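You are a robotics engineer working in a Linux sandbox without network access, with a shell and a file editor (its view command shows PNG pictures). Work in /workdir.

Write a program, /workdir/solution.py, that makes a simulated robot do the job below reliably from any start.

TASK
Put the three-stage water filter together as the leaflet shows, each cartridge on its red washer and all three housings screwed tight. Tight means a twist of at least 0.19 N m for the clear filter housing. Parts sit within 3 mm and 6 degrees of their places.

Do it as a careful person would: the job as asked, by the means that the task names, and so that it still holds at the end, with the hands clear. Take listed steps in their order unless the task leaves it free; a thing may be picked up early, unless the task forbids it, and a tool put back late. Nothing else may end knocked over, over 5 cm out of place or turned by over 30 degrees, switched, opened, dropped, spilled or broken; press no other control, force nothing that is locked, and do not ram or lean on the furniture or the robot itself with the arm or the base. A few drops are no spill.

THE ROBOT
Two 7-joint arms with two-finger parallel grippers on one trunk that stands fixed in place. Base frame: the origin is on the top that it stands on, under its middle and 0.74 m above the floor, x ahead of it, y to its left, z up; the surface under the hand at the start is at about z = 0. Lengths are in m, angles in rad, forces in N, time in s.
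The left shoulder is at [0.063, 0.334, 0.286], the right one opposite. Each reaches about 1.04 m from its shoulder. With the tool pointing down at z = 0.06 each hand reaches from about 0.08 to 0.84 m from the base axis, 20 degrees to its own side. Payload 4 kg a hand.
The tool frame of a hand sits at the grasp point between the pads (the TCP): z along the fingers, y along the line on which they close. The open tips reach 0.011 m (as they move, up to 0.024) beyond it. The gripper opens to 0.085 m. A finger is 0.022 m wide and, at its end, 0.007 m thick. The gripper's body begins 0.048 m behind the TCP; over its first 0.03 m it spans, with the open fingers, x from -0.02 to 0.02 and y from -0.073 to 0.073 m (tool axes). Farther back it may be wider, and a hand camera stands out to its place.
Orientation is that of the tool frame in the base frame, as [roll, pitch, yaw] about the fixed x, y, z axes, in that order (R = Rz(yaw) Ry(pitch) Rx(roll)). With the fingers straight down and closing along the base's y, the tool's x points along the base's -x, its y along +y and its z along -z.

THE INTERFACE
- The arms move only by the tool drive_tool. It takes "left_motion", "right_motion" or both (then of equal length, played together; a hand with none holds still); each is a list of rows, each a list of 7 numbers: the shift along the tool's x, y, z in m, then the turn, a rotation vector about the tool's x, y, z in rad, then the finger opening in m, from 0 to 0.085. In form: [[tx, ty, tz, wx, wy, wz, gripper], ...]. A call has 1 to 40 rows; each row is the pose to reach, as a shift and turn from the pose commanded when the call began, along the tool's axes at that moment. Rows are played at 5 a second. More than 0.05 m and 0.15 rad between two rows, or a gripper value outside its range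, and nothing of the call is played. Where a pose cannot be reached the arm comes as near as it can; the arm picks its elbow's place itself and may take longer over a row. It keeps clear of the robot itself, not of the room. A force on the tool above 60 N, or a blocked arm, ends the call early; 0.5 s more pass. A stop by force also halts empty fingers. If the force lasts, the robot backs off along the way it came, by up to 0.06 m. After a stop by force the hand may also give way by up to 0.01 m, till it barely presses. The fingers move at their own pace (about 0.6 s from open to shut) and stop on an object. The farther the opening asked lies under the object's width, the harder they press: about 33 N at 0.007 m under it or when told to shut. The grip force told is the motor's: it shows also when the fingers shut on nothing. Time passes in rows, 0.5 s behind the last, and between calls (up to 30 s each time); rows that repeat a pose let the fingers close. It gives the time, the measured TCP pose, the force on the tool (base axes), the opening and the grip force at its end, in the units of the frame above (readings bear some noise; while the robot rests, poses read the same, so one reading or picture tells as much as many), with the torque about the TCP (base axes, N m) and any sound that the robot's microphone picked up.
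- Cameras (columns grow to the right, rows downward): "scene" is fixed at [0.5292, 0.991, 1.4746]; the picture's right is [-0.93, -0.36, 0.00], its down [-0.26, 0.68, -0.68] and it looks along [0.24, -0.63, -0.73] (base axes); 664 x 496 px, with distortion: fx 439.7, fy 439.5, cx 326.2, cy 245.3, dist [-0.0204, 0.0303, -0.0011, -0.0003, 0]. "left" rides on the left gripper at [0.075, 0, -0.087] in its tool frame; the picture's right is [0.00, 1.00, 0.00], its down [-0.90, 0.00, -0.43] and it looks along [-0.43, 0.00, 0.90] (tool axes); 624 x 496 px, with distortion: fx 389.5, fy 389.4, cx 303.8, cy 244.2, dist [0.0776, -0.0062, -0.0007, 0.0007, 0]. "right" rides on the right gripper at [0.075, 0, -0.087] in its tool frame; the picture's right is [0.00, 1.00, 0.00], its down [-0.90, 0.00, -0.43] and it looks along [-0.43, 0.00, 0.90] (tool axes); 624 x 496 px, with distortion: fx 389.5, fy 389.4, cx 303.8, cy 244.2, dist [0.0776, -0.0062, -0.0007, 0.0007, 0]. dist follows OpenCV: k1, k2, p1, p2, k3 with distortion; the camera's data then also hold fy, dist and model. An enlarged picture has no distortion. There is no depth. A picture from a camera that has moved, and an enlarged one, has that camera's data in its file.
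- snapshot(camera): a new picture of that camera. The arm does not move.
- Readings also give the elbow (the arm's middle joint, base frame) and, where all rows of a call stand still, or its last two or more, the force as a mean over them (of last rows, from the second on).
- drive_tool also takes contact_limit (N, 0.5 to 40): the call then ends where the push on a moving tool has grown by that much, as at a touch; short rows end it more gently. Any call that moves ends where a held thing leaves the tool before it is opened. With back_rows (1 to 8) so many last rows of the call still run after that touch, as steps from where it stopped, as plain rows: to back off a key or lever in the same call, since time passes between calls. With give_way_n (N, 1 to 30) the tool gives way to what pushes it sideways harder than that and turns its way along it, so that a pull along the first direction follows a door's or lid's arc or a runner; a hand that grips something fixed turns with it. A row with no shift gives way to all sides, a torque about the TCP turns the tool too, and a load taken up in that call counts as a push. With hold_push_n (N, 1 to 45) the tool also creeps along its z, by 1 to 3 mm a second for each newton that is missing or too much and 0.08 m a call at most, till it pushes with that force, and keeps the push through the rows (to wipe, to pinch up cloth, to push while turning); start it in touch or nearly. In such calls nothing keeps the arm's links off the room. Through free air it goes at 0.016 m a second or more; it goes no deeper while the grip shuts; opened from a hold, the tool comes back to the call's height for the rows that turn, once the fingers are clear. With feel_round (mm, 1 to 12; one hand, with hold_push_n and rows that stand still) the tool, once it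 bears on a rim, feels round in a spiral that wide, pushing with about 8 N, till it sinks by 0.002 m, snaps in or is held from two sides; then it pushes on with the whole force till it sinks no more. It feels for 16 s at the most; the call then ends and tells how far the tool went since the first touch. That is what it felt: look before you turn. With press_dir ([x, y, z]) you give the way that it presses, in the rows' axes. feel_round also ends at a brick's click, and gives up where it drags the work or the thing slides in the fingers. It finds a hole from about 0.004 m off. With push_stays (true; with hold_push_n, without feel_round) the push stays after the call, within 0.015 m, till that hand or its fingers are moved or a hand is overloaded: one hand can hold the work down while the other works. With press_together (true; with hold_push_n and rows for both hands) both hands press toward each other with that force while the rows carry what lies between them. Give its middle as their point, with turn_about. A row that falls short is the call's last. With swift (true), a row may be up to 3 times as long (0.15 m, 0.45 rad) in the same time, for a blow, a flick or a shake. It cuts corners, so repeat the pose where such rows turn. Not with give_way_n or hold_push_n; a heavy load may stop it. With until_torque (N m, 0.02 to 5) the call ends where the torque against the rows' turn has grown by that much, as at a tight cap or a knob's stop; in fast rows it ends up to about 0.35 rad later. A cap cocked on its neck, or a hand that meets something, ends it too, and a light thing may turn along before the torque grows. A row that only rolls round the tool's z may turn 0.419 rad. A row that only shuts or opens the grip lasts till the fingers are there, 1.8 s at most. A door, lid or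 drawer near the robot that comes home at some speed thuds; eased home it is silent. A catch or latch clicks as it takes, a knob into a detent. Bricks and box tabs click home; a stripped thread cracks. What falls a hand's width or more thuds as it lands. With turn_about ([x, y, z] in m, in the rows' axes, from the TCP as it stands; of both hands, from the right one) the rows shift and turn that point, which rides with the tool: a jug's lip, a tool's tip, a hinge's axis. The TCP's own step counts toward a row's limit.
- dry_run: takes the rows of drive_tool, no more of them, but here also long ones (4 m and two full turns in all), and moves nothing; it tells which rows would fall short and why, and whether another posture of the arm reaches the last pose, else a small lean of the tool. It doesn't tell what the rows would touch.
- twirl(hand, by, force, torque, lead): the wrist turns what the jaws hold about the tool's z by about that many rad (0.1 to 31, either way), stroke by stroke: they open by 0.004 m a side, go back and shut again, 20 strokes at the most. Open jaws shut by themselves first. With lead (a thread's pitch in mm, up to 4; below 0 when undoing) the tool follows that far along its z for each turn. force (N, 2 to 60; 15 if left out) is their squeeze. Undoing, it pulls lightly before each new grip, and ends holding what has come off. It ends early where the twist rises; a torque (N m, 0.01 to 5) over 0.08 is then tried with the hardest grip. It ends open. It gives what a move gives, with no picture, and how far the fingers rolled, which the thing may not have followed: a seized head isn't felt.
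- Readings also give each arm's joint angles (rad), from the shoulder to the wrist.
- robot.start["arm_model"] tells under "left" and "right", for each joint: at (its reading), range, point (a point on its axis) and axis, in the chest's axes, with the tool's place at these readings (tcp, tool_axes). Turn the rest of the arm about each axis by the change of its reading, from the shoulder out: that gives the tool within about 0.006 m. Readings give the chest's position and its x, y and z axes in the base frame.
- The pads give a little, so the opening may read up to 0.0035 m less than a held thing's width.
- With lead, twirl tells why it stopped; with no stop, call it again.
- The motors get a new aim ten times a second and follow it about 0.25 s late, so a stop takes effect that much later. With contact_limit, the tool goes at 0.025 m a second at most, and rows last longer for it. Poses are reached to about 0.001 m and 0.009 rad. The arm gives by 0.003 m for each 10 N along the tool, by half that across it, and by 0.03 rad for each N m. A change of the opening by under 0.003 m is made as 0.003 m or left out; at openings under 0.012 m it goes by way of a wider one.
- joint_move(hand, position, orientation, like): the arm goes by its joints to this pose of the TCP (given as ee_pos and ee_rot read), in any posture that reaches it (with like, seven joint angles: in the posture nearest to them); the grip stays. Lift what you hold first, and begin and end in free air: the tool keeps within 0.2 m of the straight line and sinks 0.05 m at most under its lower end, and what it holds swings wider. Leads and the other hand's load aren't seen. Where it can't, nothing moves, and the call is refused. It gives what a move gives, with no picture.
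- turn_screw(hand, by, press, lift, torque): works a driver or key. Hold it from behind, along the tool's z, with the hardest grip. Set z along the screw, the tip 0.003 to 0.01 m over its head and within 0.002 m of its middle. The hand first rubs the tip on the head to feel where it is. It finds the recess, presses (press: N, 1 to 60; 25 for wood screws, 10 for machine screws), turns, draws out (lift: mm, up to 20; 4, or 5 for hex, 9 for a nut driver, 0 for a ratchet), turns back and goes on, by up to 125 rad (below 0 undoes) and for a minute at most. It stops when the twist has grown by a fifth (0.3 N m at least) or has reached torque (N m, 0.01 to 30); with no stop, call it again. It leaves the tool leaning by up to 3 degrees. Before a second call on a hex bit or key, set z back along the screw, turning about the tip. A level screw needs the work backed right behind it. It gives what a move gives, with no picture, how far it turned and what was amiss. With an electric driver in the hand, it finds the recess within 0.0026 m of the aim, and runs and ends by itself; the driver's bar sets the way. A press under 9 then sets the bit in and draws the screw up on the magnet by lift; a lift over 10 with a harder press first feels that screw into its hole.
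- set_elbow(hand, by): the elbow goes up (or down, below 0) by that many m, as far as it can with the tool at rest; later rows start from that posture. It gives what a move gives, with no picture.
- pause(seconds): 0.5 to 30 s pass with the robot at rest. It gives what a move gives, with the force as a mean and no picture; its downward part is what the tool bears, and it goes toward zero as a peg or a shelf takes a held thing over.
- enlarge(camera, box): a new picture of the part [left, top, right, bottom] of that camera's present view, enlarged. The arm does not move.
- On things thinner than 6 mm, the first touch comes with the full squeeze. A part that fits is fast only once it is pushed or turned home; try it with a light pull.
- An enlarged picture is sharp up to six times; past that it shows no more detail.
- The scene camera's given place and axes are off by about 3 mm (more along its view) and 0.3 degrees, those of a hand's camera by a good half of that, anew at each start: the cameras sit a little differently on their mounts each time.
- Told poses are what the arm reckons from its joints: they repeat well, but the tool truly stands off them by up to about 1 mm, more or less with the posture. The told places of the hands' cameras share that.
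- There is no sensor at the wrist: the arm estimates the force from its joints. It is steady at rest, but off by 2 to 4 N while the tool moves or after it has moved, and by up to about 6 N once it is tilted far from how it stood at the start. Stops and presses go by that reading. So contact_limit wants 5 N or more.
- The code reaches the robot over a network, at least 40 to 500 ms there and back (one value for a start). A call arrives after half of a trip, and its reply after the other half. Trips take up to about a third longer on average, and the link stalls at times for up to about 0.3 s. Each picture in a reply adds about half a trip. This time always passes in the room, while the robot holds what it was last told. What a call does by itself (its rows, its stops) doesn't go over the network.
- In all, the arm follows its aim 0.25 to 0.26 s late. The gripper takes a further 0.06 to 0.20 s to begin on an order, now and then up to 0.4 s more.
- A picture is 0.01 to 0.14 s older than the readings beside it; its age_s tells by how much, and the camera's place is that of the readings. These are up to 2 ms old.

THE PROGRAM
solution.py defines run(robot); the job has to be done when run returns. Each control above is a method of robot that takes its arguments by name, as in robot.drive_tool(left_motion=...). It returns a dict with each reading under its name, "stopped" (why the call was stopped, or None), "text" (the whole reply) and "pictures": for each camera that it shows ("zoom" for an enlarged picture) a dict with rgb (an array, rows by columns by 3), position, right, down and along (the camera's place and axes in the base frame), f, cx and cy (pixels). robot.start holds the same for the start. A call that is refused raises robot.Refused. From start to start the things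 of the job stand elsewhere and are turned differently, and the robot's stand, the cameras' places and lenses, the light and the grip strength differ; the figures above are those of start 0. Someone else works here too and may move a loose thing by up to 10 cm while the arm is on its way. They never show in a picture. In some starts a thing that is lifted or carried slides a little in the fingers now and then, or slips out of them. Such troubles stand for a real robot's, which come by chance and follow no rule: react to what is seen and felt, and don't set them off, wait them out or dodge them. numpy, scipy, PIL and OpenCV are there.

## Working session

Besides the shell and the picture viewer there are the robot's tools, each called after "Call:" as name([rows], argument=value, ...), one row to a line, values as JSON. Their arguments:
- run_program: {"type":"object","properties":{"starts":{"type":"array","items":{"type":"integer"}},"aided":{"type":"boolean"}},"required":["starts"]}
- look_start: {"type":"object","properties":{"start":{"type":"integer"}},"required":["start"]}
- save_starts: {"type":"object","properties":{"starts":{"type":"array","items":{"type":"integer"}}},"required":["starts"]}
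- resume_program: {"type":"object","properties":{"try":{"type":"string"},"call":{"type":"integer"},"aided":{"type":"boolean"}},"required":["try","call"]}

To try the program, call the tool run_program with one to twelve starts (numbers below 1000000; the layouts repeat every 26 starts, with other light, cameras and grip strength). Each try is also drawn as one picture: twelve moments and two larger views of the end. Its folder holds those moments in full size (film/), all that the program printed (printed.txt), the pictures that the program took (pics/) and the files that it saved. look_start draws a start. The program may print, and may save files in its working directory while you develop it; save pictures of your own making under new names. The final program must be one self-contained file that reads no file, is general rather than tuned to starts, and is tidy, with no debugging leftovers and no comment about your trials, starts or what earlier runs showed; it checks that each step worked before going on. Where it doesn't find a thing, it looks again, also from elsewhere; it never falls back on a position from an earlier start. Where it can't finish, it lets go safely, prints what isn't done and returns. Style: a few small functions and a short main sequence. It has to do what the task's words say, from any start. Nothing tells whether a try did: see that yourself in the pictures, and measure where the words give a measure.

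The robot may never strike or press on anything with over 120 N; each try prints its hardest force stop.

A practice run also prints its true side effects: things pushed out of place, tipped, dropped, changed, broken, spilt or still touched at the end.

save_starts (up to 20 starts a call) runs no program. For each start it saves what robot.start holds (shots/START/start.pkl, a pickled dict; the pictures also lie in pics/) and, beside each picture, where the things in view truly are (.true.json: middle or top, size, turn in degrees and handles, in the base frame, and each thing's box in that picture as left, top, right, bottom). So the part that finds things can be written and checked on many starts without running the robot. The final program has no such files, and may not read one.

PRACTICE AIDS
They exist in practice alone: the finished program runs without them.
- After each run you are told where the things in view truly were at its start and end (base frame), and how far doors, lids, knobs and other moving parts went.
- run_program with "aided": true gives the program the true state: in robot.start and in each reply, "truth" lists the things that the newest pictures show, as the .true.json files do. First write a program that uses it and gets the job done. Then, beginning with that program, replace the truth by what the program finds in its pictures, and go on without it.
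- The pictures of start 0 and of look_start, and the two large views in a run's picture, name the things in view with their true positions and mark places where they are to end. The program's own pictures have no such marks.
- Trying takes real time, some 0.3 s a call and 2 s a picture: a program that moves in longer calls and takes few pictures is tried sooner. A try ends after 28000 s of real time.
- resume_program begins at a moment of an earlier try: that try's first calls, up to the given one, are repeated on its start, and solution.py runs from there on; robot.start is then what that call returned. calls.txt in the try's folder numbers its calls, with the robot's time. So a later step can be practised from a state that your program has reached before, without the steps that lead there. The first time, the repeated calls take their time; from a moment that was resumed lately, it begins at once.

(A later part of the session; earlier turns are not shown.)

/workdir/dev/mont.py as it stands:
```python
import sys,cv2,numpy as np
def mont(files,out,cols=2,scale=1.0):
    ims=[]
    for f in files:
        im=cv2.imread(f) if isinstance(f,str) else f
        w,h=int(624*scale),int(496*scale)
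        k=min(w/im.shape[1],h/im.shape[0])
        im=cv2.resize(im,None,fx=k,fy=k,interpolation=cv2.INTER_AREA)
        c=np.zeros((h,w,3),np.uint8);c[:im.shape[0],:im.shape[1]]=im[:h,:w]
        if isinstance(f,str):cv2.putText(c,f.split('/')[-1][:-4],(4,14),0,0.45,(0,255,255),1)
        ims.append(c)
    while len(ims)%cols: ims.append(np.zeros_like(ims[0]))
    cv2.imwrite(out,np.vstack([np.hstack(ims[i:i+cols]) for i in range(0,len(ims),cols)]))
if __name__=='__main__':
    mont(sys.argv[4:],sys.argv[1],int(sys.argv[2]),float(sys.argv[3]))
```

Call:
run_program(starts=[0,5], aided=true)

```text
start 0: the program ran to its end; ended at 33 s after 21 calls; force stops 0; side effects: none; picture: runs/012_start0/film.png
truly, at the start (base frame, m): water filter base middle [0.348, -0.102, 0.106], turned 143.0 degrees; red sealing washer middle [0.671, -0.3, 0.016], turned 136.0 degrees; red sealing washer middle [0.62, -0.251, 0.016], turned 136.0 degrees; red sealing washer middle [0.569, -0.203, 0.016], turned 136.0 degrees; white sediment cartridge middle [0.556, -0.319, 0.054], turned 136.0 degrees; black carbon cartridge middle [0.505, -0.27, 0.054], turned 136.0 degrees; orange resin cartridge middle [0.606, -0.367, 0.054], turned 136.0 degrees; clear filter housing middle [0.202, 0.131, 0.065], turned 133.0 degrees; clear filter housing middle [0.094, 0.115, 0.065], turned 133.0 degrees; clear filter housing middle [0.118, 0.221, 0.065], turned 133.0 degrees; water filter leaflet middle [0.301, -0.33, 0.133], turned 133.0 degrees; cartridge tray middle [0.587, -0.286, 0.01], turned 136.0 degrees; rack crank middle [0.7, -0.558, 0.492], turned to 0.0 degrees (shut 0.0, open 1080.0)
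truly, at the end (base frame, m): water filter base middle [0.348, -0.102, 0.106], turned 143.0 degrees; red sealing washer middle [0.671, -0.3, 0.016], turned 136.0 degrees; red sealing washer middle [0.62, -0.251, 0.016], turned 136.0 degrees; red sealing washer middle [0.569, -0.203, 0.016], turned 136.0 degrees; white sediment cartridge middle [0.556, -0.319, 0.054], turned 136.0 degrees; black carbon cartridge middle [0.505, -0.27, 0.054], turned 136.0 degrees; orange resin cartridge middle [0.606, -0.367, 0.054], turned 136.0 degrees; clear filter housing middle [0.202, 0.131, 0.065], turned 133.0 degrees; clear filter housing middle [0.094, 0.115, 0.065], turned 133.0 degrees; clear filter housing middle [0.118, 0.221, 0.065], turned 133.0 degrees; water filter leaflet middle [0.301, -0.33, 0.133], turned 133.0 degrees; housing tray middle [0.127, 0.145, 0.007], turned 133.0 degrees
truly, parts that move: rack crank turns from 0 (shut) to 1080 (open) degrees: 0 at the start, 0 to 0 on the way, 0 at the end
-0.0012  0.0006] [ 0.518 -0.023  0.042  1.611  0.572  1.395 -0.438]
None [ 0.0003  0.0003 -0.0001] [ 0.517 -0.028  0.031  1.623  0.209  1.192 -0.524]
right [ 0.585  0.407  1.169  1.513 -0.375  1.466 -2.548] [ 0.48 -0.02  0.    1.62 -0.06  1.67 -0.48] 1
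None [ 0.0007 -0.0004 -0.0006] [ 0.674 -0.033  0.201  1.621  0.342  1.874 -0.457]
None [ 0.0001  0.0014 -0.0002] [ 0.658 -0.026  0.173  1.618  0.581  1.396 -0.445]
None [ 0.0004 -0.0001  0.0004] [ 0.648 -0.028  0.166  1.62   0.202  1.199 -0.524]

start 5: the program ran to its end; ended at 33 s after 22 calls; force stops 0; side effects: none; picture: runs/012_start5/film.png
truly, at the start (base frame, m): water filter base middle [0.231, 0.22, 0.106], turned 76.0 degrees; red sealing washer middle [0.154, 0.589, 0.016], turned -90.0 degrees; red sealing washer middle [0.154, 0.519, 0.016], turned -90.0 degrees; red sealing washer middle [0.154, 0.449, 0.016], turned -90.0 degrees; white sediment cartridge middle [0.247, 0.519, 0.054], turned -90.0 degrees; black carbon cartridge middle [0.247, 0.449, 0.054], turned -90.0 degrees; orange resin cartridge middle [0.247, 0.589, 0.054], turned -90.0 degrees; clear filter housing middle [0.135, -0.033, 0.065], turned -90.0 degrees; clear filter housing middle [0.225, -0.095, 0.065], turned -90.0 degrees; clear filter housing middle [0.135, -0.157, 0.065], turned -90.0 degrees; rack crank middle [0.3, 0.79, 0.492], turned to 0.0 degrees (shut 0.0, open 1080.0); water filter leaflet middle [0.506, 0.249, 0.133], turned -98.0 degrees; cartridge tray middle [0.202, 0.519, 0.01], turned -90.0 degrees; housing tray middle [0.18, -0.095, 0.007], turned -90.0 degrees
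truly, at the end (base frame, m): water filter base middle [0.231, 0.22, 0.106], turned 76.0 degrees; red sealing washer middle [0.154, 0.589, 0.016], turned -90.0 degrees; red sealing washer middle [0.154, 0.519, 0.016], turned -90.0 degrees; red sealing washer middle [0.154, 0.449, 0.016], turned -90.0 degrees; orange resin cartridge middle [0.247, 0.589, 0.054], turned -90.0 degrees; clear filter housing middle [0.135, -0.033, 0.065], turned -90.0 degrees; clear filter housing middle [0.225, -0.095, 0.065], turned -90.0 degrees; clear filter housing middle [0.135, -0.157, 0.065], turned -90.0 degrees; water filter leaflet middle [0.506, 0.249, 0.133], turned -98.0 degrees; housing tray middle [0.18, -0.095, 0.007], turned -90.0 degrees
truly, parts that move: rack crank turns from 0 (shut) to 1080 (open) degrees: 0 at the start, 0 to 0 on the way, 0 at the end
004  0.0003 -0.0006] [ 0.583 -0.026  0.099  1.62   0.583  1.395 -0.45 ]
None [-0.0003  0.0002  0.0001] [ 0.572 -0.026  0.096  1.614  0.194  1.203 -0.515]
left [-1.419  0.077  0.164  1.609 -0.012  1.456 -1.557] [ 0.48 -0.02  0.    1.62 -0.06  1.67 -0.48] 1
None [0.0006 0.001  0.0006] [ 0.391 -0.023 -0.07   1.607  0.335  1.878 -0.44 ]
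None [-0.     -0.0016 -0.0003] [ 0.393 -0.014 -0.087  1.607  0.578  1.398 -0.443]
None [-0.0004  0.0001  0.0001] [ 0.389 -0.026 -0.087  1.62   0.197  1.19  -0.517]
```

```bash
cd /workdir; cat runs/01[23]*/printed.txt | grep -v '^\s*$' | cut -c1-200; python3 dev/mont.py view/m.jpg 4 0.7 $(ls runs/012*/pics/*.png | tail -8) $(ls runs/013*/pics/*.png | tail -8)
```

```text
left [ 0.672  0.555 -0.108  0.918  0.058  1.67   2.384] [ 0.48 -0.02  0.    1.62 -0.06  1.68 -0.48] 1
None [-0.0004  0.0004  0.0008] [ 0.529 -0.023  0.059  1.611  0.339  1.885 -0.457]
None [-0.0001 -0.0012  0.0006] [ 0.518 -0.023  0.042  1.611  0.572  1.395 -0.438]
None [ 0.0003  0.0003 -0.0001] [ 0.517 -0.028  0.031  1.623  0.209  1.192 -0.524]
right [ 0.585  0.407  1.169  1.513 -0.375  1.466 -2.548] [ 0.48 -0.02  0.    1.62 -0.06  1.67 -0.48] 1
None [ 0.0007 -0.0004 -0.0006] [ 0.674 -0.033  0.201  1.621  0.342  1.874 -0.457]
None [ 0.0001  0.0014 -0.0002] [ 0.658 -0.026  0.173  1.618  0.581  1.396 -0.445]
None [ 0.0004 -0.0001  0.0004] [ 0.648 -0.028  0.166  1.62   0.202  1.199 -0.524]
right [ 0.89   0.396  0.07   1.171 -0.026  1.576  2.316] [ 0.48 -0.02  0.    1.62 -0.06  1.67 -0.48] 1
None [-0.0003  0.0009  0.0016] [ 0.6   -0.026  0.12   1.613  0.342  1.887 -0.464]
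None [-0.0004  0.0003 -0.0006] [ 0.583 -0.026  0.099  1.62   0.583  1.395 -0.45 ]
None [-0.0003  0.0002  0.0001] [ 0.572 -0.026  0.096  1.614  0.194  1.203 -0.515]
left [-1.419  0.077  0.164  1.609 -0.012  1.456 -1.557] [ 0.48 -0.02  0.    1.62 -0.06  1.67 -0.48] 1
None [0.0006 0.001  0.0006] [ 0.391 -0.023 -0.07   1.607  0.335  1.878 -0.44 ]
None [-0.     -0.0016 -0.0003] [ 0.393 -0.014 -0.087  1.607  0.578  1.398 -0.443]
None [-0.0004  0.0001  0.0001] [ 0.389 -0.026 -0.087  1.62   0.197  1.19  -0.517]ls: cannot access 'runs/013*/pics/*.png': No such file or directory
```

View /workdir/view/m.jpg

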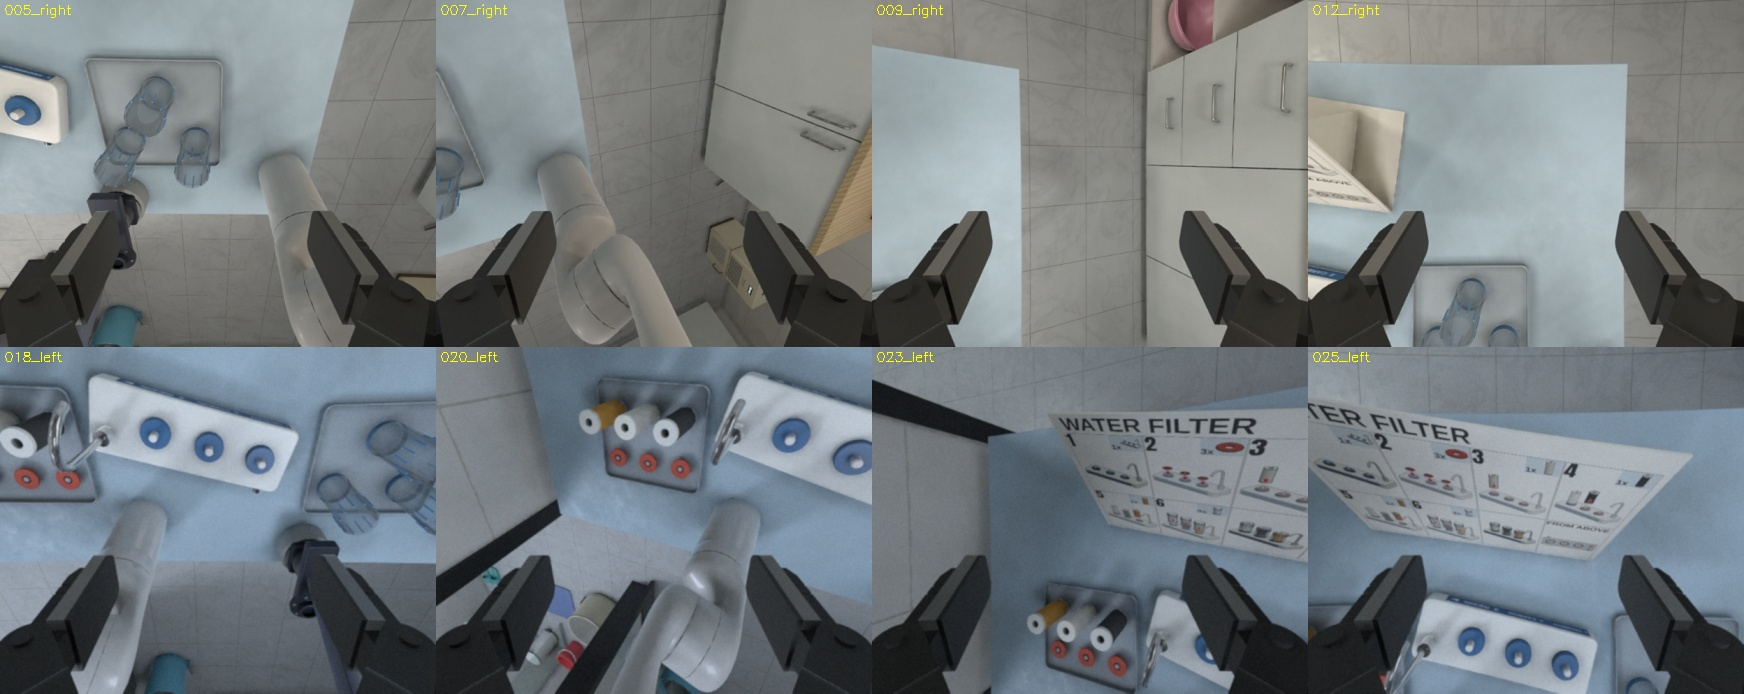

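```bash
cd /workdir; ls -la . dev runs | head -80
```

```text
.:
total 48
drwxr-xr-x  8 agent agent  4096 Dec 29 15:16 .
drwxr-xr-x 22 root  root   4096 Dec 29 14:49 ..
drwxr-xr-x  2 agent agent  4096 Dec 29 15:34 dev
drwxr-xr-x  2 agent agent  4096 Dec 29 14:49 pics
drwxr-xr-x 13 agent agent  4096 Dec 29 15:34 runs
drwxr-xr-x 28 agent agent  4096 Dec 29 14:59 shots
-rw-r--r--  1 agent agent 14296 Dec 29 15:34 solution.py
drwxr-xr-x  3 agent agent  4096 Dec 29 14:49 start0
drwxr-xr-x  2 agent agent  4096 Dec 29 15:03 view

dev:
total 80
drwxr-xr-x 2 agent agent 4096 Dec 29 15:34 .
drwxr-xr-x 8 agent agent 4096 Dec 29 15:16 ..
-rw-r--r-- 1 agent agent 1206 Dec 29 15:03 cam.py
-rw-r--r-- 1 agent agent  767 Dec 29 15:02 e1.py
-rw-r--r-- 1 agent agent 1189 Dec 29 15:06 e2.py
-rw-r--r-- 1 agent agent  623 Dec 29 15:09 e3.py
-rw-r--r-- 1 agent agent  559 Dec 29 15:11 e4.py
-rw-r--r-- 1 agent agent  248 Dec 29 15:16 e5.py
-rw-r--r-- 1 agent agent  223 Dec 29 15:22 e6.py
-rw-r--r-- 1 agent agent  591 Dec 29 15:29 e7.py
-rw-r--r-- 1 agent agent 1530 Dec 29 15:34 e8.py
-rw-r--r-- 1 agent agent 4152 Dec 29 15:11 kin.py
-rw-r--r-- 1 agent agent 2069 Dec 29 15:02 lib0.py
-rw-r--r-- 1 agent agent  742 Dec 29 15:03 mont.py
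-rw-r--r-- 1 agent agent 3492 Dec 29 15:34 p1_geo.py
-rw-r--r-- 1 agent agent 6161 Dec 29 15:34 p2_arm.py
-rw-r--r-- 1 agent agent 3113 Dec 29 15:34 p3_plan.py

runs:
total 52
drwxr-xr-x 13 agent agent 4096 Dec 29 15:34 .
drwxr-xr-x  8 agent agent 4096 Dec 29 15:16 ..
drwxr-xr-x  4 agent agent 4096 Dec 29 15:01 003_start7
drwxr-xr-x  4 agent agent 4096 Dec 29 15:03 004_start12
drwxr-xr-x  4 agent agent 4096 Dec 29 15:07 005_start12
drwxr-xr-x  4 agent agent 4096 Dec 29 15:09 006_start12
drwxr-xr-x  4 agent agent 4096 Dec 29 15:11 007_start12
drwxr-xr-x  4 agent agent 4096 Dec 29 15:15 008_start12
drwxr-xr-x  4 agent agent 4096 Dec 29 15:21 009_start12
drwxr-xr-x  4 agent agent 4096 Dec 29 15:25 010_start12
drwxr-xr-x  4 agent agent 4096 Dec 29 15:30 011_start7
drwxr-xr-x  4 agent agent 4096 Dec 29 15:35 012_start0
drwxr-xr-x  4 agent agent 4096 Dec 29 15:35 012_start5
```

```bash
cd /workdir/dev; cat p1_geo.py p2_arm.py p3_plan.py e8.py
```

```text
"""Assembles the three-stage water filter: washers, cartridges, then housings screwed tight."""
from collections import namedtuple
from itertools import product

import cv2
import numpy as np
from scipy.spatial.transform import Rotation

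X, Y, UP = np.eye(3)

# Sizes in m. A part is gripped `depth` under its top, at `pad` from the fingertips; `seat` is its foot's height when in.
Kind = namedtuple("Kind", "name radius height depth pad seat")
WASHER = Kind("washer", 0.020, 0.005, 0.0025, 0.004, 0.052)
CARTRIDGE = Kind("cartridge", 0.020, 0.100, 0.015, 0.015, 0.057)
HOUSING = Kind("housing", 0.028, 0.122, 0.015, 0.015, 0.049)
STAGES = ("white", "black", "orange")  # the leaflet's order, from the inlet to the tap
SOCKETS = (-0.110, -0.025, 0.060)  # along the base, from its middle toward the tap
SOCKET_TOP, SPIGOT_TOP, BASE_TOP, TRAY_FLOOR, PEG_TOP = 0.052, 0.072, 0.038, 0.004, 0.013
PITCH, THREAD_TURNS = 0.003, 3


class Trouble(Exception):
    """A step did not work out."""


# ---------------------------------------------------------------- geometry

def unit(v):
    return v / np.linalg.norm(v, axis=-1, keepdims=True)


def turn(axis, angles):
    return Rotation.from_rotvec(np.multiply.outer(np.asarray(angles, float), axis)).as_matrix()


def downward(yaw, tilt=0.0):
    """Tool axes with the fingers down and the camera's side facing `yaw`; `tilt` leans the wrist to that side."""
    return turn(UP, yaw) @ np.diag([1.0, -1.0, -1.0]) @ turn(Y, -tilt)


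def circle(radius, z, count=24):
    a = np.arange(count) * 2 * np.pi / count
    return np.column_stack([radius * np.cos(a), radius * np.sin(a), np.full(count, z)])


def cylinder(a, b, radius):
    """A solid, given as its function of distance."""
    a, b = np.asarray(a, float), np.asarray(b, float)
    axis, half = unit(b - a), np.linalg.norm(b - a) / 2

    def distance(points):
        offset = points - (a + b) / 2
        along = offset @ axis
        side = np.sqrt(np.maximum((offset ** 2).sum(-1) - along ** 2, 0)) - radius
        end = np.abs(along) - half
        return np.hypot(np.maximum(side, 0), np.maximum(end, 0)) + np.minimum(np.maximum(side, end), 0)
    return distance


def block(faces, origin=(0, 0, 0), yaw=0.0):
    """A convex solid from faces (outward normal, offset) in a frame of its own."""
    faces = np.array(faces, float)
    normals = faces[:, :3] @ turn(UP, yaw).T
    return lambda points: ((points - origin) @ normals.T - faces[:, 3]).max(-1)


def tip_reach(opening):
    """How far the fingertips stand beyond the TCP."""
    return 0.024 - 0.0575 + np.sqrt(0.0575 ** 2 - (opening / 2 - 0.006) ** 2)


def hand_points(opening):
    """Points on the gripper and its cameras, in tool axes."""
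    y, tip = opening / 2, tip_reach(opening)
    profile = [(0.011, y, tip), (0.011, y + 0.007, tip), (0.011, y + 0.013, tip - 0.008), (0.011, y + 0.013, tip - 0.022),
               (0.014, y + 0.014, tip - 0.035), (0.014, y + 0.033, tip - 0.042), (0.019, y, tip - 0.055),
               (0.012, y / 2 + 0.051, tip / 2 - 0.05), (0.012, 0.070, -0.065), (0.012, 0.070, -0.083)]
    fingers = [(a * x, b * y, z) for x, y, z in profile for a in (-1, 0, 1) for b in (-1, 1)]
    camera = [(x, b * 0.014, z) for x, z in ((0.05, -0.105), (0.064, -0.09), (0.089, -0.078), (0.1, -0.1)) for b in (-1, 1)]
    collar = [(x, y, -0.137) for x in (0.05, 0.08) for y in (-0.047, 0, 0.047)]
    return np.vstack([fingers, camera, collar, circle(0.038, -0.098, 10), circle(0.038, -0.14, 10)])


# ---------------------------------------------------------------- the arms

LINK_RADIUS = 0.05
SWIVELS = np.radians(np.arange(-75, 76, 15))


def euler_zyz(axes):
    """Both sets of z, y, z joint angles that give these axes."""
    a = np.arctan2(axes[:, 1, 2], axes[:, 0, 2])
    b = np.arccos(np.clip(axes[:, 2, 2], -1, 1))
    c = np.arctan2(axes[:, 2, 1], -axes[:, 2, 0])
    return np.column_stack([a, b, c]), np.column_stack([a - np.copysign(np.pi, a), -b, c - np.copysign(np.pi, c)])


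class Arm:
    """One arm: its kinematics, its last readings and its moves."""

    def __init__(self, robot, side):
        self.robot, self.side = robot, side
        model, chest = robot.start["arm_model"][side], np.array(robot.start["chest position"])
        self.joints = list(zip(np.array(model["point"]) + chest, unit(np.array(model["axis"])), model["at"]))
        self.tool = np.array(model["tcp"]) + chest, np.array(model["tool_axes"]).T
        self.low, self.high = np.array(model["range"]).T
        points, axes, tcp, tool = (v[0] for v in self.forward(np.zeros(7)))
        self.signs, self.stretched = np.sign(axes.sum(1)), tool
        self.shoulder = np.append(points[0, :2], points[1, 2])
        self.lengths = np.diff([*points[[1, 3, 5], 2], tcp[2]])
        self.opening, self.held, self.camera_shift = 0.085, None, np.zeros(3)
        self.note(robot.start)

    def note(self, reply):
        """Takes over the readings of a reply; gives the reason if the call was stopped."""
        self.p = np.array(reply[self.side + "_ee_pos"])
        self.axes = Rotation.from_euler("xyz", reply[self.side + "_ee_rot"]).as_matrix()
        self.q = np.array(reply[self.side + "_joint angles"])
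        self.width, self.twist = reply[self.side + "_width"], reply[self.side + "_wrist_torque"][2]
        return reply["stopped"]

    def forward(self, q):
        """Joint points, joint axes, TCP and tool axes for rows of joint angles."""
        q = np.atleast_2d(q)
        rotation, shift, points, axes = np.tile(np.eye(3), (len(q), 1, 1)), np.zeros((len(q), 3)), [], []
        for (point, axis, at), angles in zip(self.joints, q.T):
            points.append(rotation @ point + shift)
            axes.append(rotation @ axis)
            rotation = rotation @ turn(axis, angles - at)
            shift = points[-1] - rotation @ point
        return np.stack(points, 1), np.stack(axes, 1), rotation @ self.tool[0] + shift, rotation @ self.tool[1]

    def postures(self, p, axes):
        """Rough joint angles for a tool pose, for each swing of the elbow; out of range where it is too far or near."""
        upper, fore, hand = self.lengths
        wrist = p - hand * axes[:, 2] - self.shoulder
        d = np.linalg.norm(wrist)
        bend = np.arccos(np.clip((d * d - upper ** 2 - fore ** 2) / (2 * upper * fore), -1, 1))
        lift = np.arctan2(fore * np.sin(bend), upper + fore * np.cos(bend))
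        shoulder = turn(wrist / d, SWIVELS) @ turn(UP, np.arctan2(wrist[1], wrist[0])) @ turn(Y, np.arccos(wrist[2] / d) - lift)
        rest = (shoulder @ turn(Y, bend)).transpose(0, 2, 1) @ axes @ self.stretched.T
        return self.signs * np.vstack([np.column_stack([a, np.full(len(a), bend), b])
                                       for a, b in product(euler_zyz(shoulder), euler_zyz(rest))])

    def follow(self, q, p, axes):
        """The joint angles near q that give a tool pose exactly."""
        for _ in range(4):
            points, hinges, tcp, tool = (v[0] for v in self.forward(q))
            error = np.append(p - tcp, Rotation.from_matrix(axes @ tool.T).as_rotvec())
            jacobian = np.hstack([np.cross(hinges, tcp - points), hinges])
            q = q + jacobian @ np.linalg.solve(jacobian.T @ jacobian + 1e-4 * np.eye(6), error)
        return q

    def slack(self, q):
        """How far the joints are from their ends, and the elbow from being stretched."""
        return np.minimum(np.minimum(q - self.low, self.high - q).min(-1), q[..., 3] - 0.35)

    def link_points(self, q):
        points, _, tcp, tool = self.forward(q)
        elbow, wrist = points[:, 3], points[:, 5]
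        return np.stack([self.shoulder + s * (elbow - self.shoulder) for s in (0.75, 1)]
                        + [elbow + s * (wrist - elbow) for s in (0.25, 0.5, 0.75, 1)]
                        + [tcp - s * tool[:, :, 2] for s in (0.25, 0.2)], 1)

    def column(self):
        return cylinder(self.shoulder * [1, 1, 0], self.shoulder + 0.05 * UP, LINK_RADIUS + 0.012)

    def solids(self):
        points = self.forward(self.q)[0][0]
        links = [(self.shoulder, points[3], LINK_RADIUS), (points[3], points[5], LINK_RADIUS), (points[5], self.p, 0.085)]
        return [self.column()] + [cylinder(a - 0.04 * unit(b - a), b + 0.04 * unit(b - a), r + 0.012) for a, b, r in links]

    def drive(self, rows, **limits):
        rows = [[float(v) for v in row] for row in rows]
        return self.note(self.robot.drive_tool(**{self.side + "_motion": rows}, **limits))

    def slide(self, p, axes=None, step=0.03, **limits):
        """Moves the tool in a straight line; gives the reason if it was stopped."""
        shift = self.axes.T @ (p - self.p)
        twist = np.zeros(3) if axes is None else Rotation.from_matrix(self.axes.T @ axes).as_rotvec()
        count = int(np.clip(np.ceil(max(np.linalg.norm(shift) / step, np.linalg.norm(twist) / 0.12)), 1, 40))
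        return self.drive([[*shift * i / count, *twist * i / count, self.opening] for i in range(1, count + 1)], **limits)

    def grip(self, opening):
        self.opening = opening
        return self.drive([[0] * 6 + [opening]] * 2)

    def swing(self, q):
        """Goes to a posture by the joints; gives the reason if it was stopped."""
        _, _, p, axes = (v[0] for v in self.forward(q))
        orientation = Rotation.from_matrix(axes).as_euler("xyz")
        try:
            return self.note(self.robot.joint_move(hand=self.side, position=p.tolist(),
                                                   orientation=orientation.tolist(), like=q.tolist()))
        except self.robot.Refused as refusal:
            return f"refused: {refusal}"


# ---------------------------------------------------------------- planning

def gaps(arm, q, body, solids):
    """For each posture and solid, the gap to the arm's links and to the points `body` that ride on its tool."""
    _, _, p, axes = arm.forward(q)
    links, riders = arm.link_points(q), p[:, None] + body @ axes.transpose(0, 2, 1)
    return np.column_stack([np.minimum(solid(links).min(1) - LINK_RADIUS, solid(riders).min(1)) for solid in solids])


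def route(arm, goal, body, solids):
    """Postures that lead from the present one to the goal in straight, free joint moves."""
    need = np.minimum(0.025, gaps(arm, np.array([arm.q, goal]), body, solids).min(0) - 0.003)

    def free(a, b):
        q = np.linspace(a, b, 3 + int(np.abs(b - a) @ [30, 30, 20, 20, 12, 12, 4]))
        return all((gaps(arm, part, body, solids) >= need).all() for part in (q[::6], q))

    if free(arm.q, goal):
        return [goal]
    random = np.random.default_rng(0)
    for spread, count in product((0.15, 0.3, 0.5, 0.8), (1, 2)):
        shares = np.sort(random.random((300, count, 1)), 1)
        vias = arm.q + shares * (goal - arm.q) + random.normal(0, spread, (300, count, 7))
        usable = (arm.slack(vias) > 0.05).all(1) & (gaps(arm, vias.reshape(-1, 7), body, solids) >= need).reshape(300, -1).all(1)
        paths = [np.vstack([arm.q, via, goal]) for via in vias[usable]]
        for path in sorted(paths, key=lambda path: np.linalg.norm(np.diff(path, axis=0), axis=1).sum())[:60]:
            if all(free(a, b) for a, b in zip(path, path[1:])):
                return list(path[1:])
    raise Trouble("no free way for the arm")


def travel(arm, goal, body, solids):
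    """Takes the arm along a free route, in pieces short enough for joint_move to run them straight."""
    start = arm.q
    for end in route(arm, goal, body, solids):
        pieces = int(np.ceil(max(np.abs(end - start)[:6].max(), 1e-3) / 0.9))
        for q in np.linspace(start, end, pieces + 1)[1:]:
            stopped = arm.swing(q)
            if stopped:
                raise Trouble(f"the {arm.side} arm was stopped on its way ({stopped})")
        start = end


def best_postures(arm, poses, solids):
    """(cost, posture at the first pose) for the ways in which the arm can pass through all these tool poses."""
    q = np.array([arm.postures(p, axes) for p, axes in poses])
    slack = np.minimum(arm.slack(q).min(0), np.abs(q[..., 5]).min(0) + 0.1)
    steady = (np.abs(np.diff(q[..., :6], axis=0)) < 0.9).all((0, 2)) & (np.abs(np.diff(q[..., 6], axis=0)) < 2).all(0)
    usable = np.flatnonzero((slack > 0.06) & steady)
    if not len(usable):
        return []
    links = arm.link_points(q[:, usable].reshape(-1, 7)).reshape(len(poses), len(usable), -1, 3)
    gap = np.min([solid(links).min((0, 2)) for solid in solids], 0) - LINK_RADIUS
    cost = (6 * np.maximum(0.35 - slack[usable], 0) + 30 * np.maximum(0.05 - gap, 0)
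            + 0.4 * np.abs(SWIVELS[usable % len(SWIVELS)]) + 0.3 * (np.abs(q[0, usable, 2]) > 1.6))
    return [(c, posture) for c, posture, g in zip(cost, q[0, usable], gap) if g > 0.01]

import pickle
SAVED=[]
def keep(reply,camera,tag):
    pic=dict(reply['pictures'][camera]);pic['tag']=tag;pic['truth']=reply.get('truth');return pic
def run(robot):
    arms=[Arm(robot,s) for s in ('left','right')]
    mast=[cylinder([0.02,0,0],[0.02,0,0.1],0.065),cylinder([0.005,0,0.08],[-0.165,0,0.85],0.03)]
    pics=[]
    for arm in arms:
        arm.slide(arm.p+UP*np.clip(0.36-arm.p[2],0,0.06))
    for arm,other in (sorted(arms,key=lambda a:abs(a.p[1])),sorted(arms,key=lambda a:-abs(a.p[1]))):
        s=np.sign(arm.shoulder[1])
        wrist=np.array([0.33,0.19*s,0.70])
        solids=mast+other.solids()+[arm.column(),block([[0,0,1,0.28]])]
        for k,(roll,tilt) in enumerate(((0,0.14),(0.45,0.14),(0.45,-0.4),(0,-0.4))):
            axes=turn(X,roll*s)@downward(0,tilt);p=wrist+arm.lengths[2]*axes[:,2]
            if k==0:
                opts=best_postures(arm,[(p,axes)],solids)
                q=min(opts,key=lambda o:o[0]+0.15*np.abs(o[1]-arm.q).sum())[1]
                q=arm.follow(q,p,axes)
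                print(arm.side,arm.q,q.round(2),len(route(arm,q,hand_points(0.085),solids)))
                travel(arm,q,hand_points(0.085),solids)
            else: print(arm.slide(p,axes,step=0.045),np.round(arm.p-p,4),arm.q)
            r=robot.snapshot(camera=arm.side);pics.append(keep(r,arm.side,(arm.side,k)));pics[-1]['tool']=(arm.p,arm.axes,arm.width)
        axes=downward(0);arm.slide(wrist+arm.lengths[2]*axes[:,2],axes,step=0.045)
    pickle.dump(pics,open('survey.pkl','wb'))
    print(' '*2000)
```

```bash
cd /workdir; cat dev/cam.py dev/mont.py; cat runs/012_start0/printed.txt | head -30; cat runs/012_start0/calls.txt; ls runs/012_start0 runs/012_start0/pics; python3 dev/mont.py view/m.jpg 4 0.75 runs/012_start0/pics/*left.png runs/012_start0/pics/*right.png
```

```text
import numpy as np, cv2, json
np.set_printoptions(precision=4,suppress=True,linewidth=200)
def load(path):
    path=path[:-4] if path.endswith('.png') else path
    p=json.load(open(path+'.json'))
    p={k:(np.array(v) if isinstance(v,list) else v) for k,v in p.items()}
    p['rgb']=cv2.imread(path+'.png')[:,:,::-1].copy()
    return p
def KD(p):
    return np.array([[p['f'],0,p['cx']],[0,p.get('fy',p['f']),p['cy']],[0,0,1]]),np.array(p.get('dist',np.zeros(5)),float)
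def Rc(p): return np.array([p['right'],p['down'],p['along']])
def ray(p,uv):
    K,D=KD(p);n=cv2.undistortPoints(np.array(uv,float).reshape(-1,1,2),K,D).reshape(-1,2)
    d=np.c_[n,np.ones(len(n))]@Rc(p);return d/np.linalg.norm(d,axis=1)[:,None]
def onz(p,uv,z):
    d=ray(p,uv);return p['position']+d*((z-p['position'][2])/d[:,2])[:,None]
def proj(p,X):
    K,D=KD(p);c=(np.array(X,float).reshape(-1,3)-p['position'])@Rc(p).T
    return cv2.projectPoints(c,np.zeros(3),np.zeros(3),K,D)[0].reshape(-1,2)
def tri(obs):
    A=np.zeros((3,3));b=np.zeros(3)
    for p,uv in obs:
        d=ray(p,uv)[0];M=np.eye(3)-np.outer(d,d);A+=M;b+=M@p['position']
    X=np.linalg.solve(A,b)
    return X,[np.round(proj(p,X)[0]-uv,1) for p,uv in obs]
import sys,cv2,numpy as np
def mont(files,out,cols=2,scale=1.0):
    ims=[]
    for f in files:
        im=cv2.imread(f) if isinstance(f,str) else f
        w,h=int(624*scale),int(496*scale)
        k=min(w/im.shape[1],h/im.shape[0])
        im=cv2.resize(im,None,fx=k,fy=k,interpolation=cv2.INTER_AREA)
        c=np.zeros((h,w,3),np.uint8);c[:im.shape[0],:im.shape[1]]=im[:h,:w]
        if isinstance(f,str):cv2.putText(c,f.split('/')[-1][:-4],(4,14),0,0.45,(0,255,255),1)
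        ims.append(c)
    while len(ims)%cols: ims.append(np.zeros_like(ims[0]))
    cv2.imwrite(out,np.vstack([np.hstack(ims[i:i+cols]) for i in range(0,len(ims),cols)]))
if __name__=='__main__':
    mont(sys.argv[4:],sys.argv[1],int(sys.argv[2]),float(sys.argv[3]))
left [ 0.672  0.555 -0.108  0.918  0.058  1.67   2.384] [ 0.48 -0.02  0.    1.62 -0.06  1.68 -0.48] 1
None [-0.0004  0.0004  0.0008] [ 0.529 -0.023  0.059  1.611  0.339  1.885 -0.457]
None [-0.0001 -0.0012  0.0006] [ 0.518 -0.023  0.042  1.611  0.572  1.395 -0.438]
None [ 0.0003  0.0003 -0.0001] [ 0.517 -0.028  0.031  1.623  0.209  1.192 -0.524]
right [ 0.585  0.407  1.169  1.513 -0.375  1.466 -2.548] [ 0.48 -0.02  0.    1.62 -0.06  1.67 -0.48] 1
None [ 0.0007 -0.0004 -0.0006] [ 0.674 -0.033  0.201  1.621  0.342  1.874 -0.457]
None [ 0.0001  0.0014 -0.0002] [ 0.658 -0.026  0.173  1.618  0.581  1.396 -0.445]
None [ 0.0004 -0.0001  0.0004] [ 0.648 -0.028  0.166  1.62   0.202  1.199 -0.524]
                                                                                                                                                                                                                                                                                                                                                                                                                                                                                                                                                                                                                                                                                                                                                                                                                                                                                                                                                                                                                                                                                                                                                                                                                                                                                                                                                                                                                                                                                           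                                                                                                                                                                                                                                                                                                                                                                                                                                                                                                                                                                                     
1 1.3 s drive_tool
2 2.5 s drive_tool
3 11.6 s joint_move
4 11.7 s snapshot
5 13.3 s drive_tool
6 13.5 s snapshot
7 15.2 s drive_tool
8 15.3 s snapshot
9 16.8 s drive_tool
10 16.9 s snapshot
11 18.4 s drive_tool
12 22.2 s joint_move
13 26.1 s joint_move
14 26.2 s snapshot
15 27.7 s drive_tool
16 27.8 s snapshot
17 29.6 s drive_tool
18 29.8 s snapshot
19 31.3 s drive_tool
20 31.4 s snapshot
21 32.9 s drive_tool
runs/012_start0:
calls.txt
film
film.png
pics
printed.txt
solution.py
survey.pkl

runs/012_start0/pics:
000_left.json
000_left.png
000_right.json
000_right.png
000_scene.json
000_scene.png
005_left.json
005_left.png
007_left.json
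007_left.png
009_left.json
009_left.png
012_left.json
012_left.png
017_right.json
017_right.png
020_right.json
020_right.png
022_right.json
022_right.png
024_right.json
024_right.png
```

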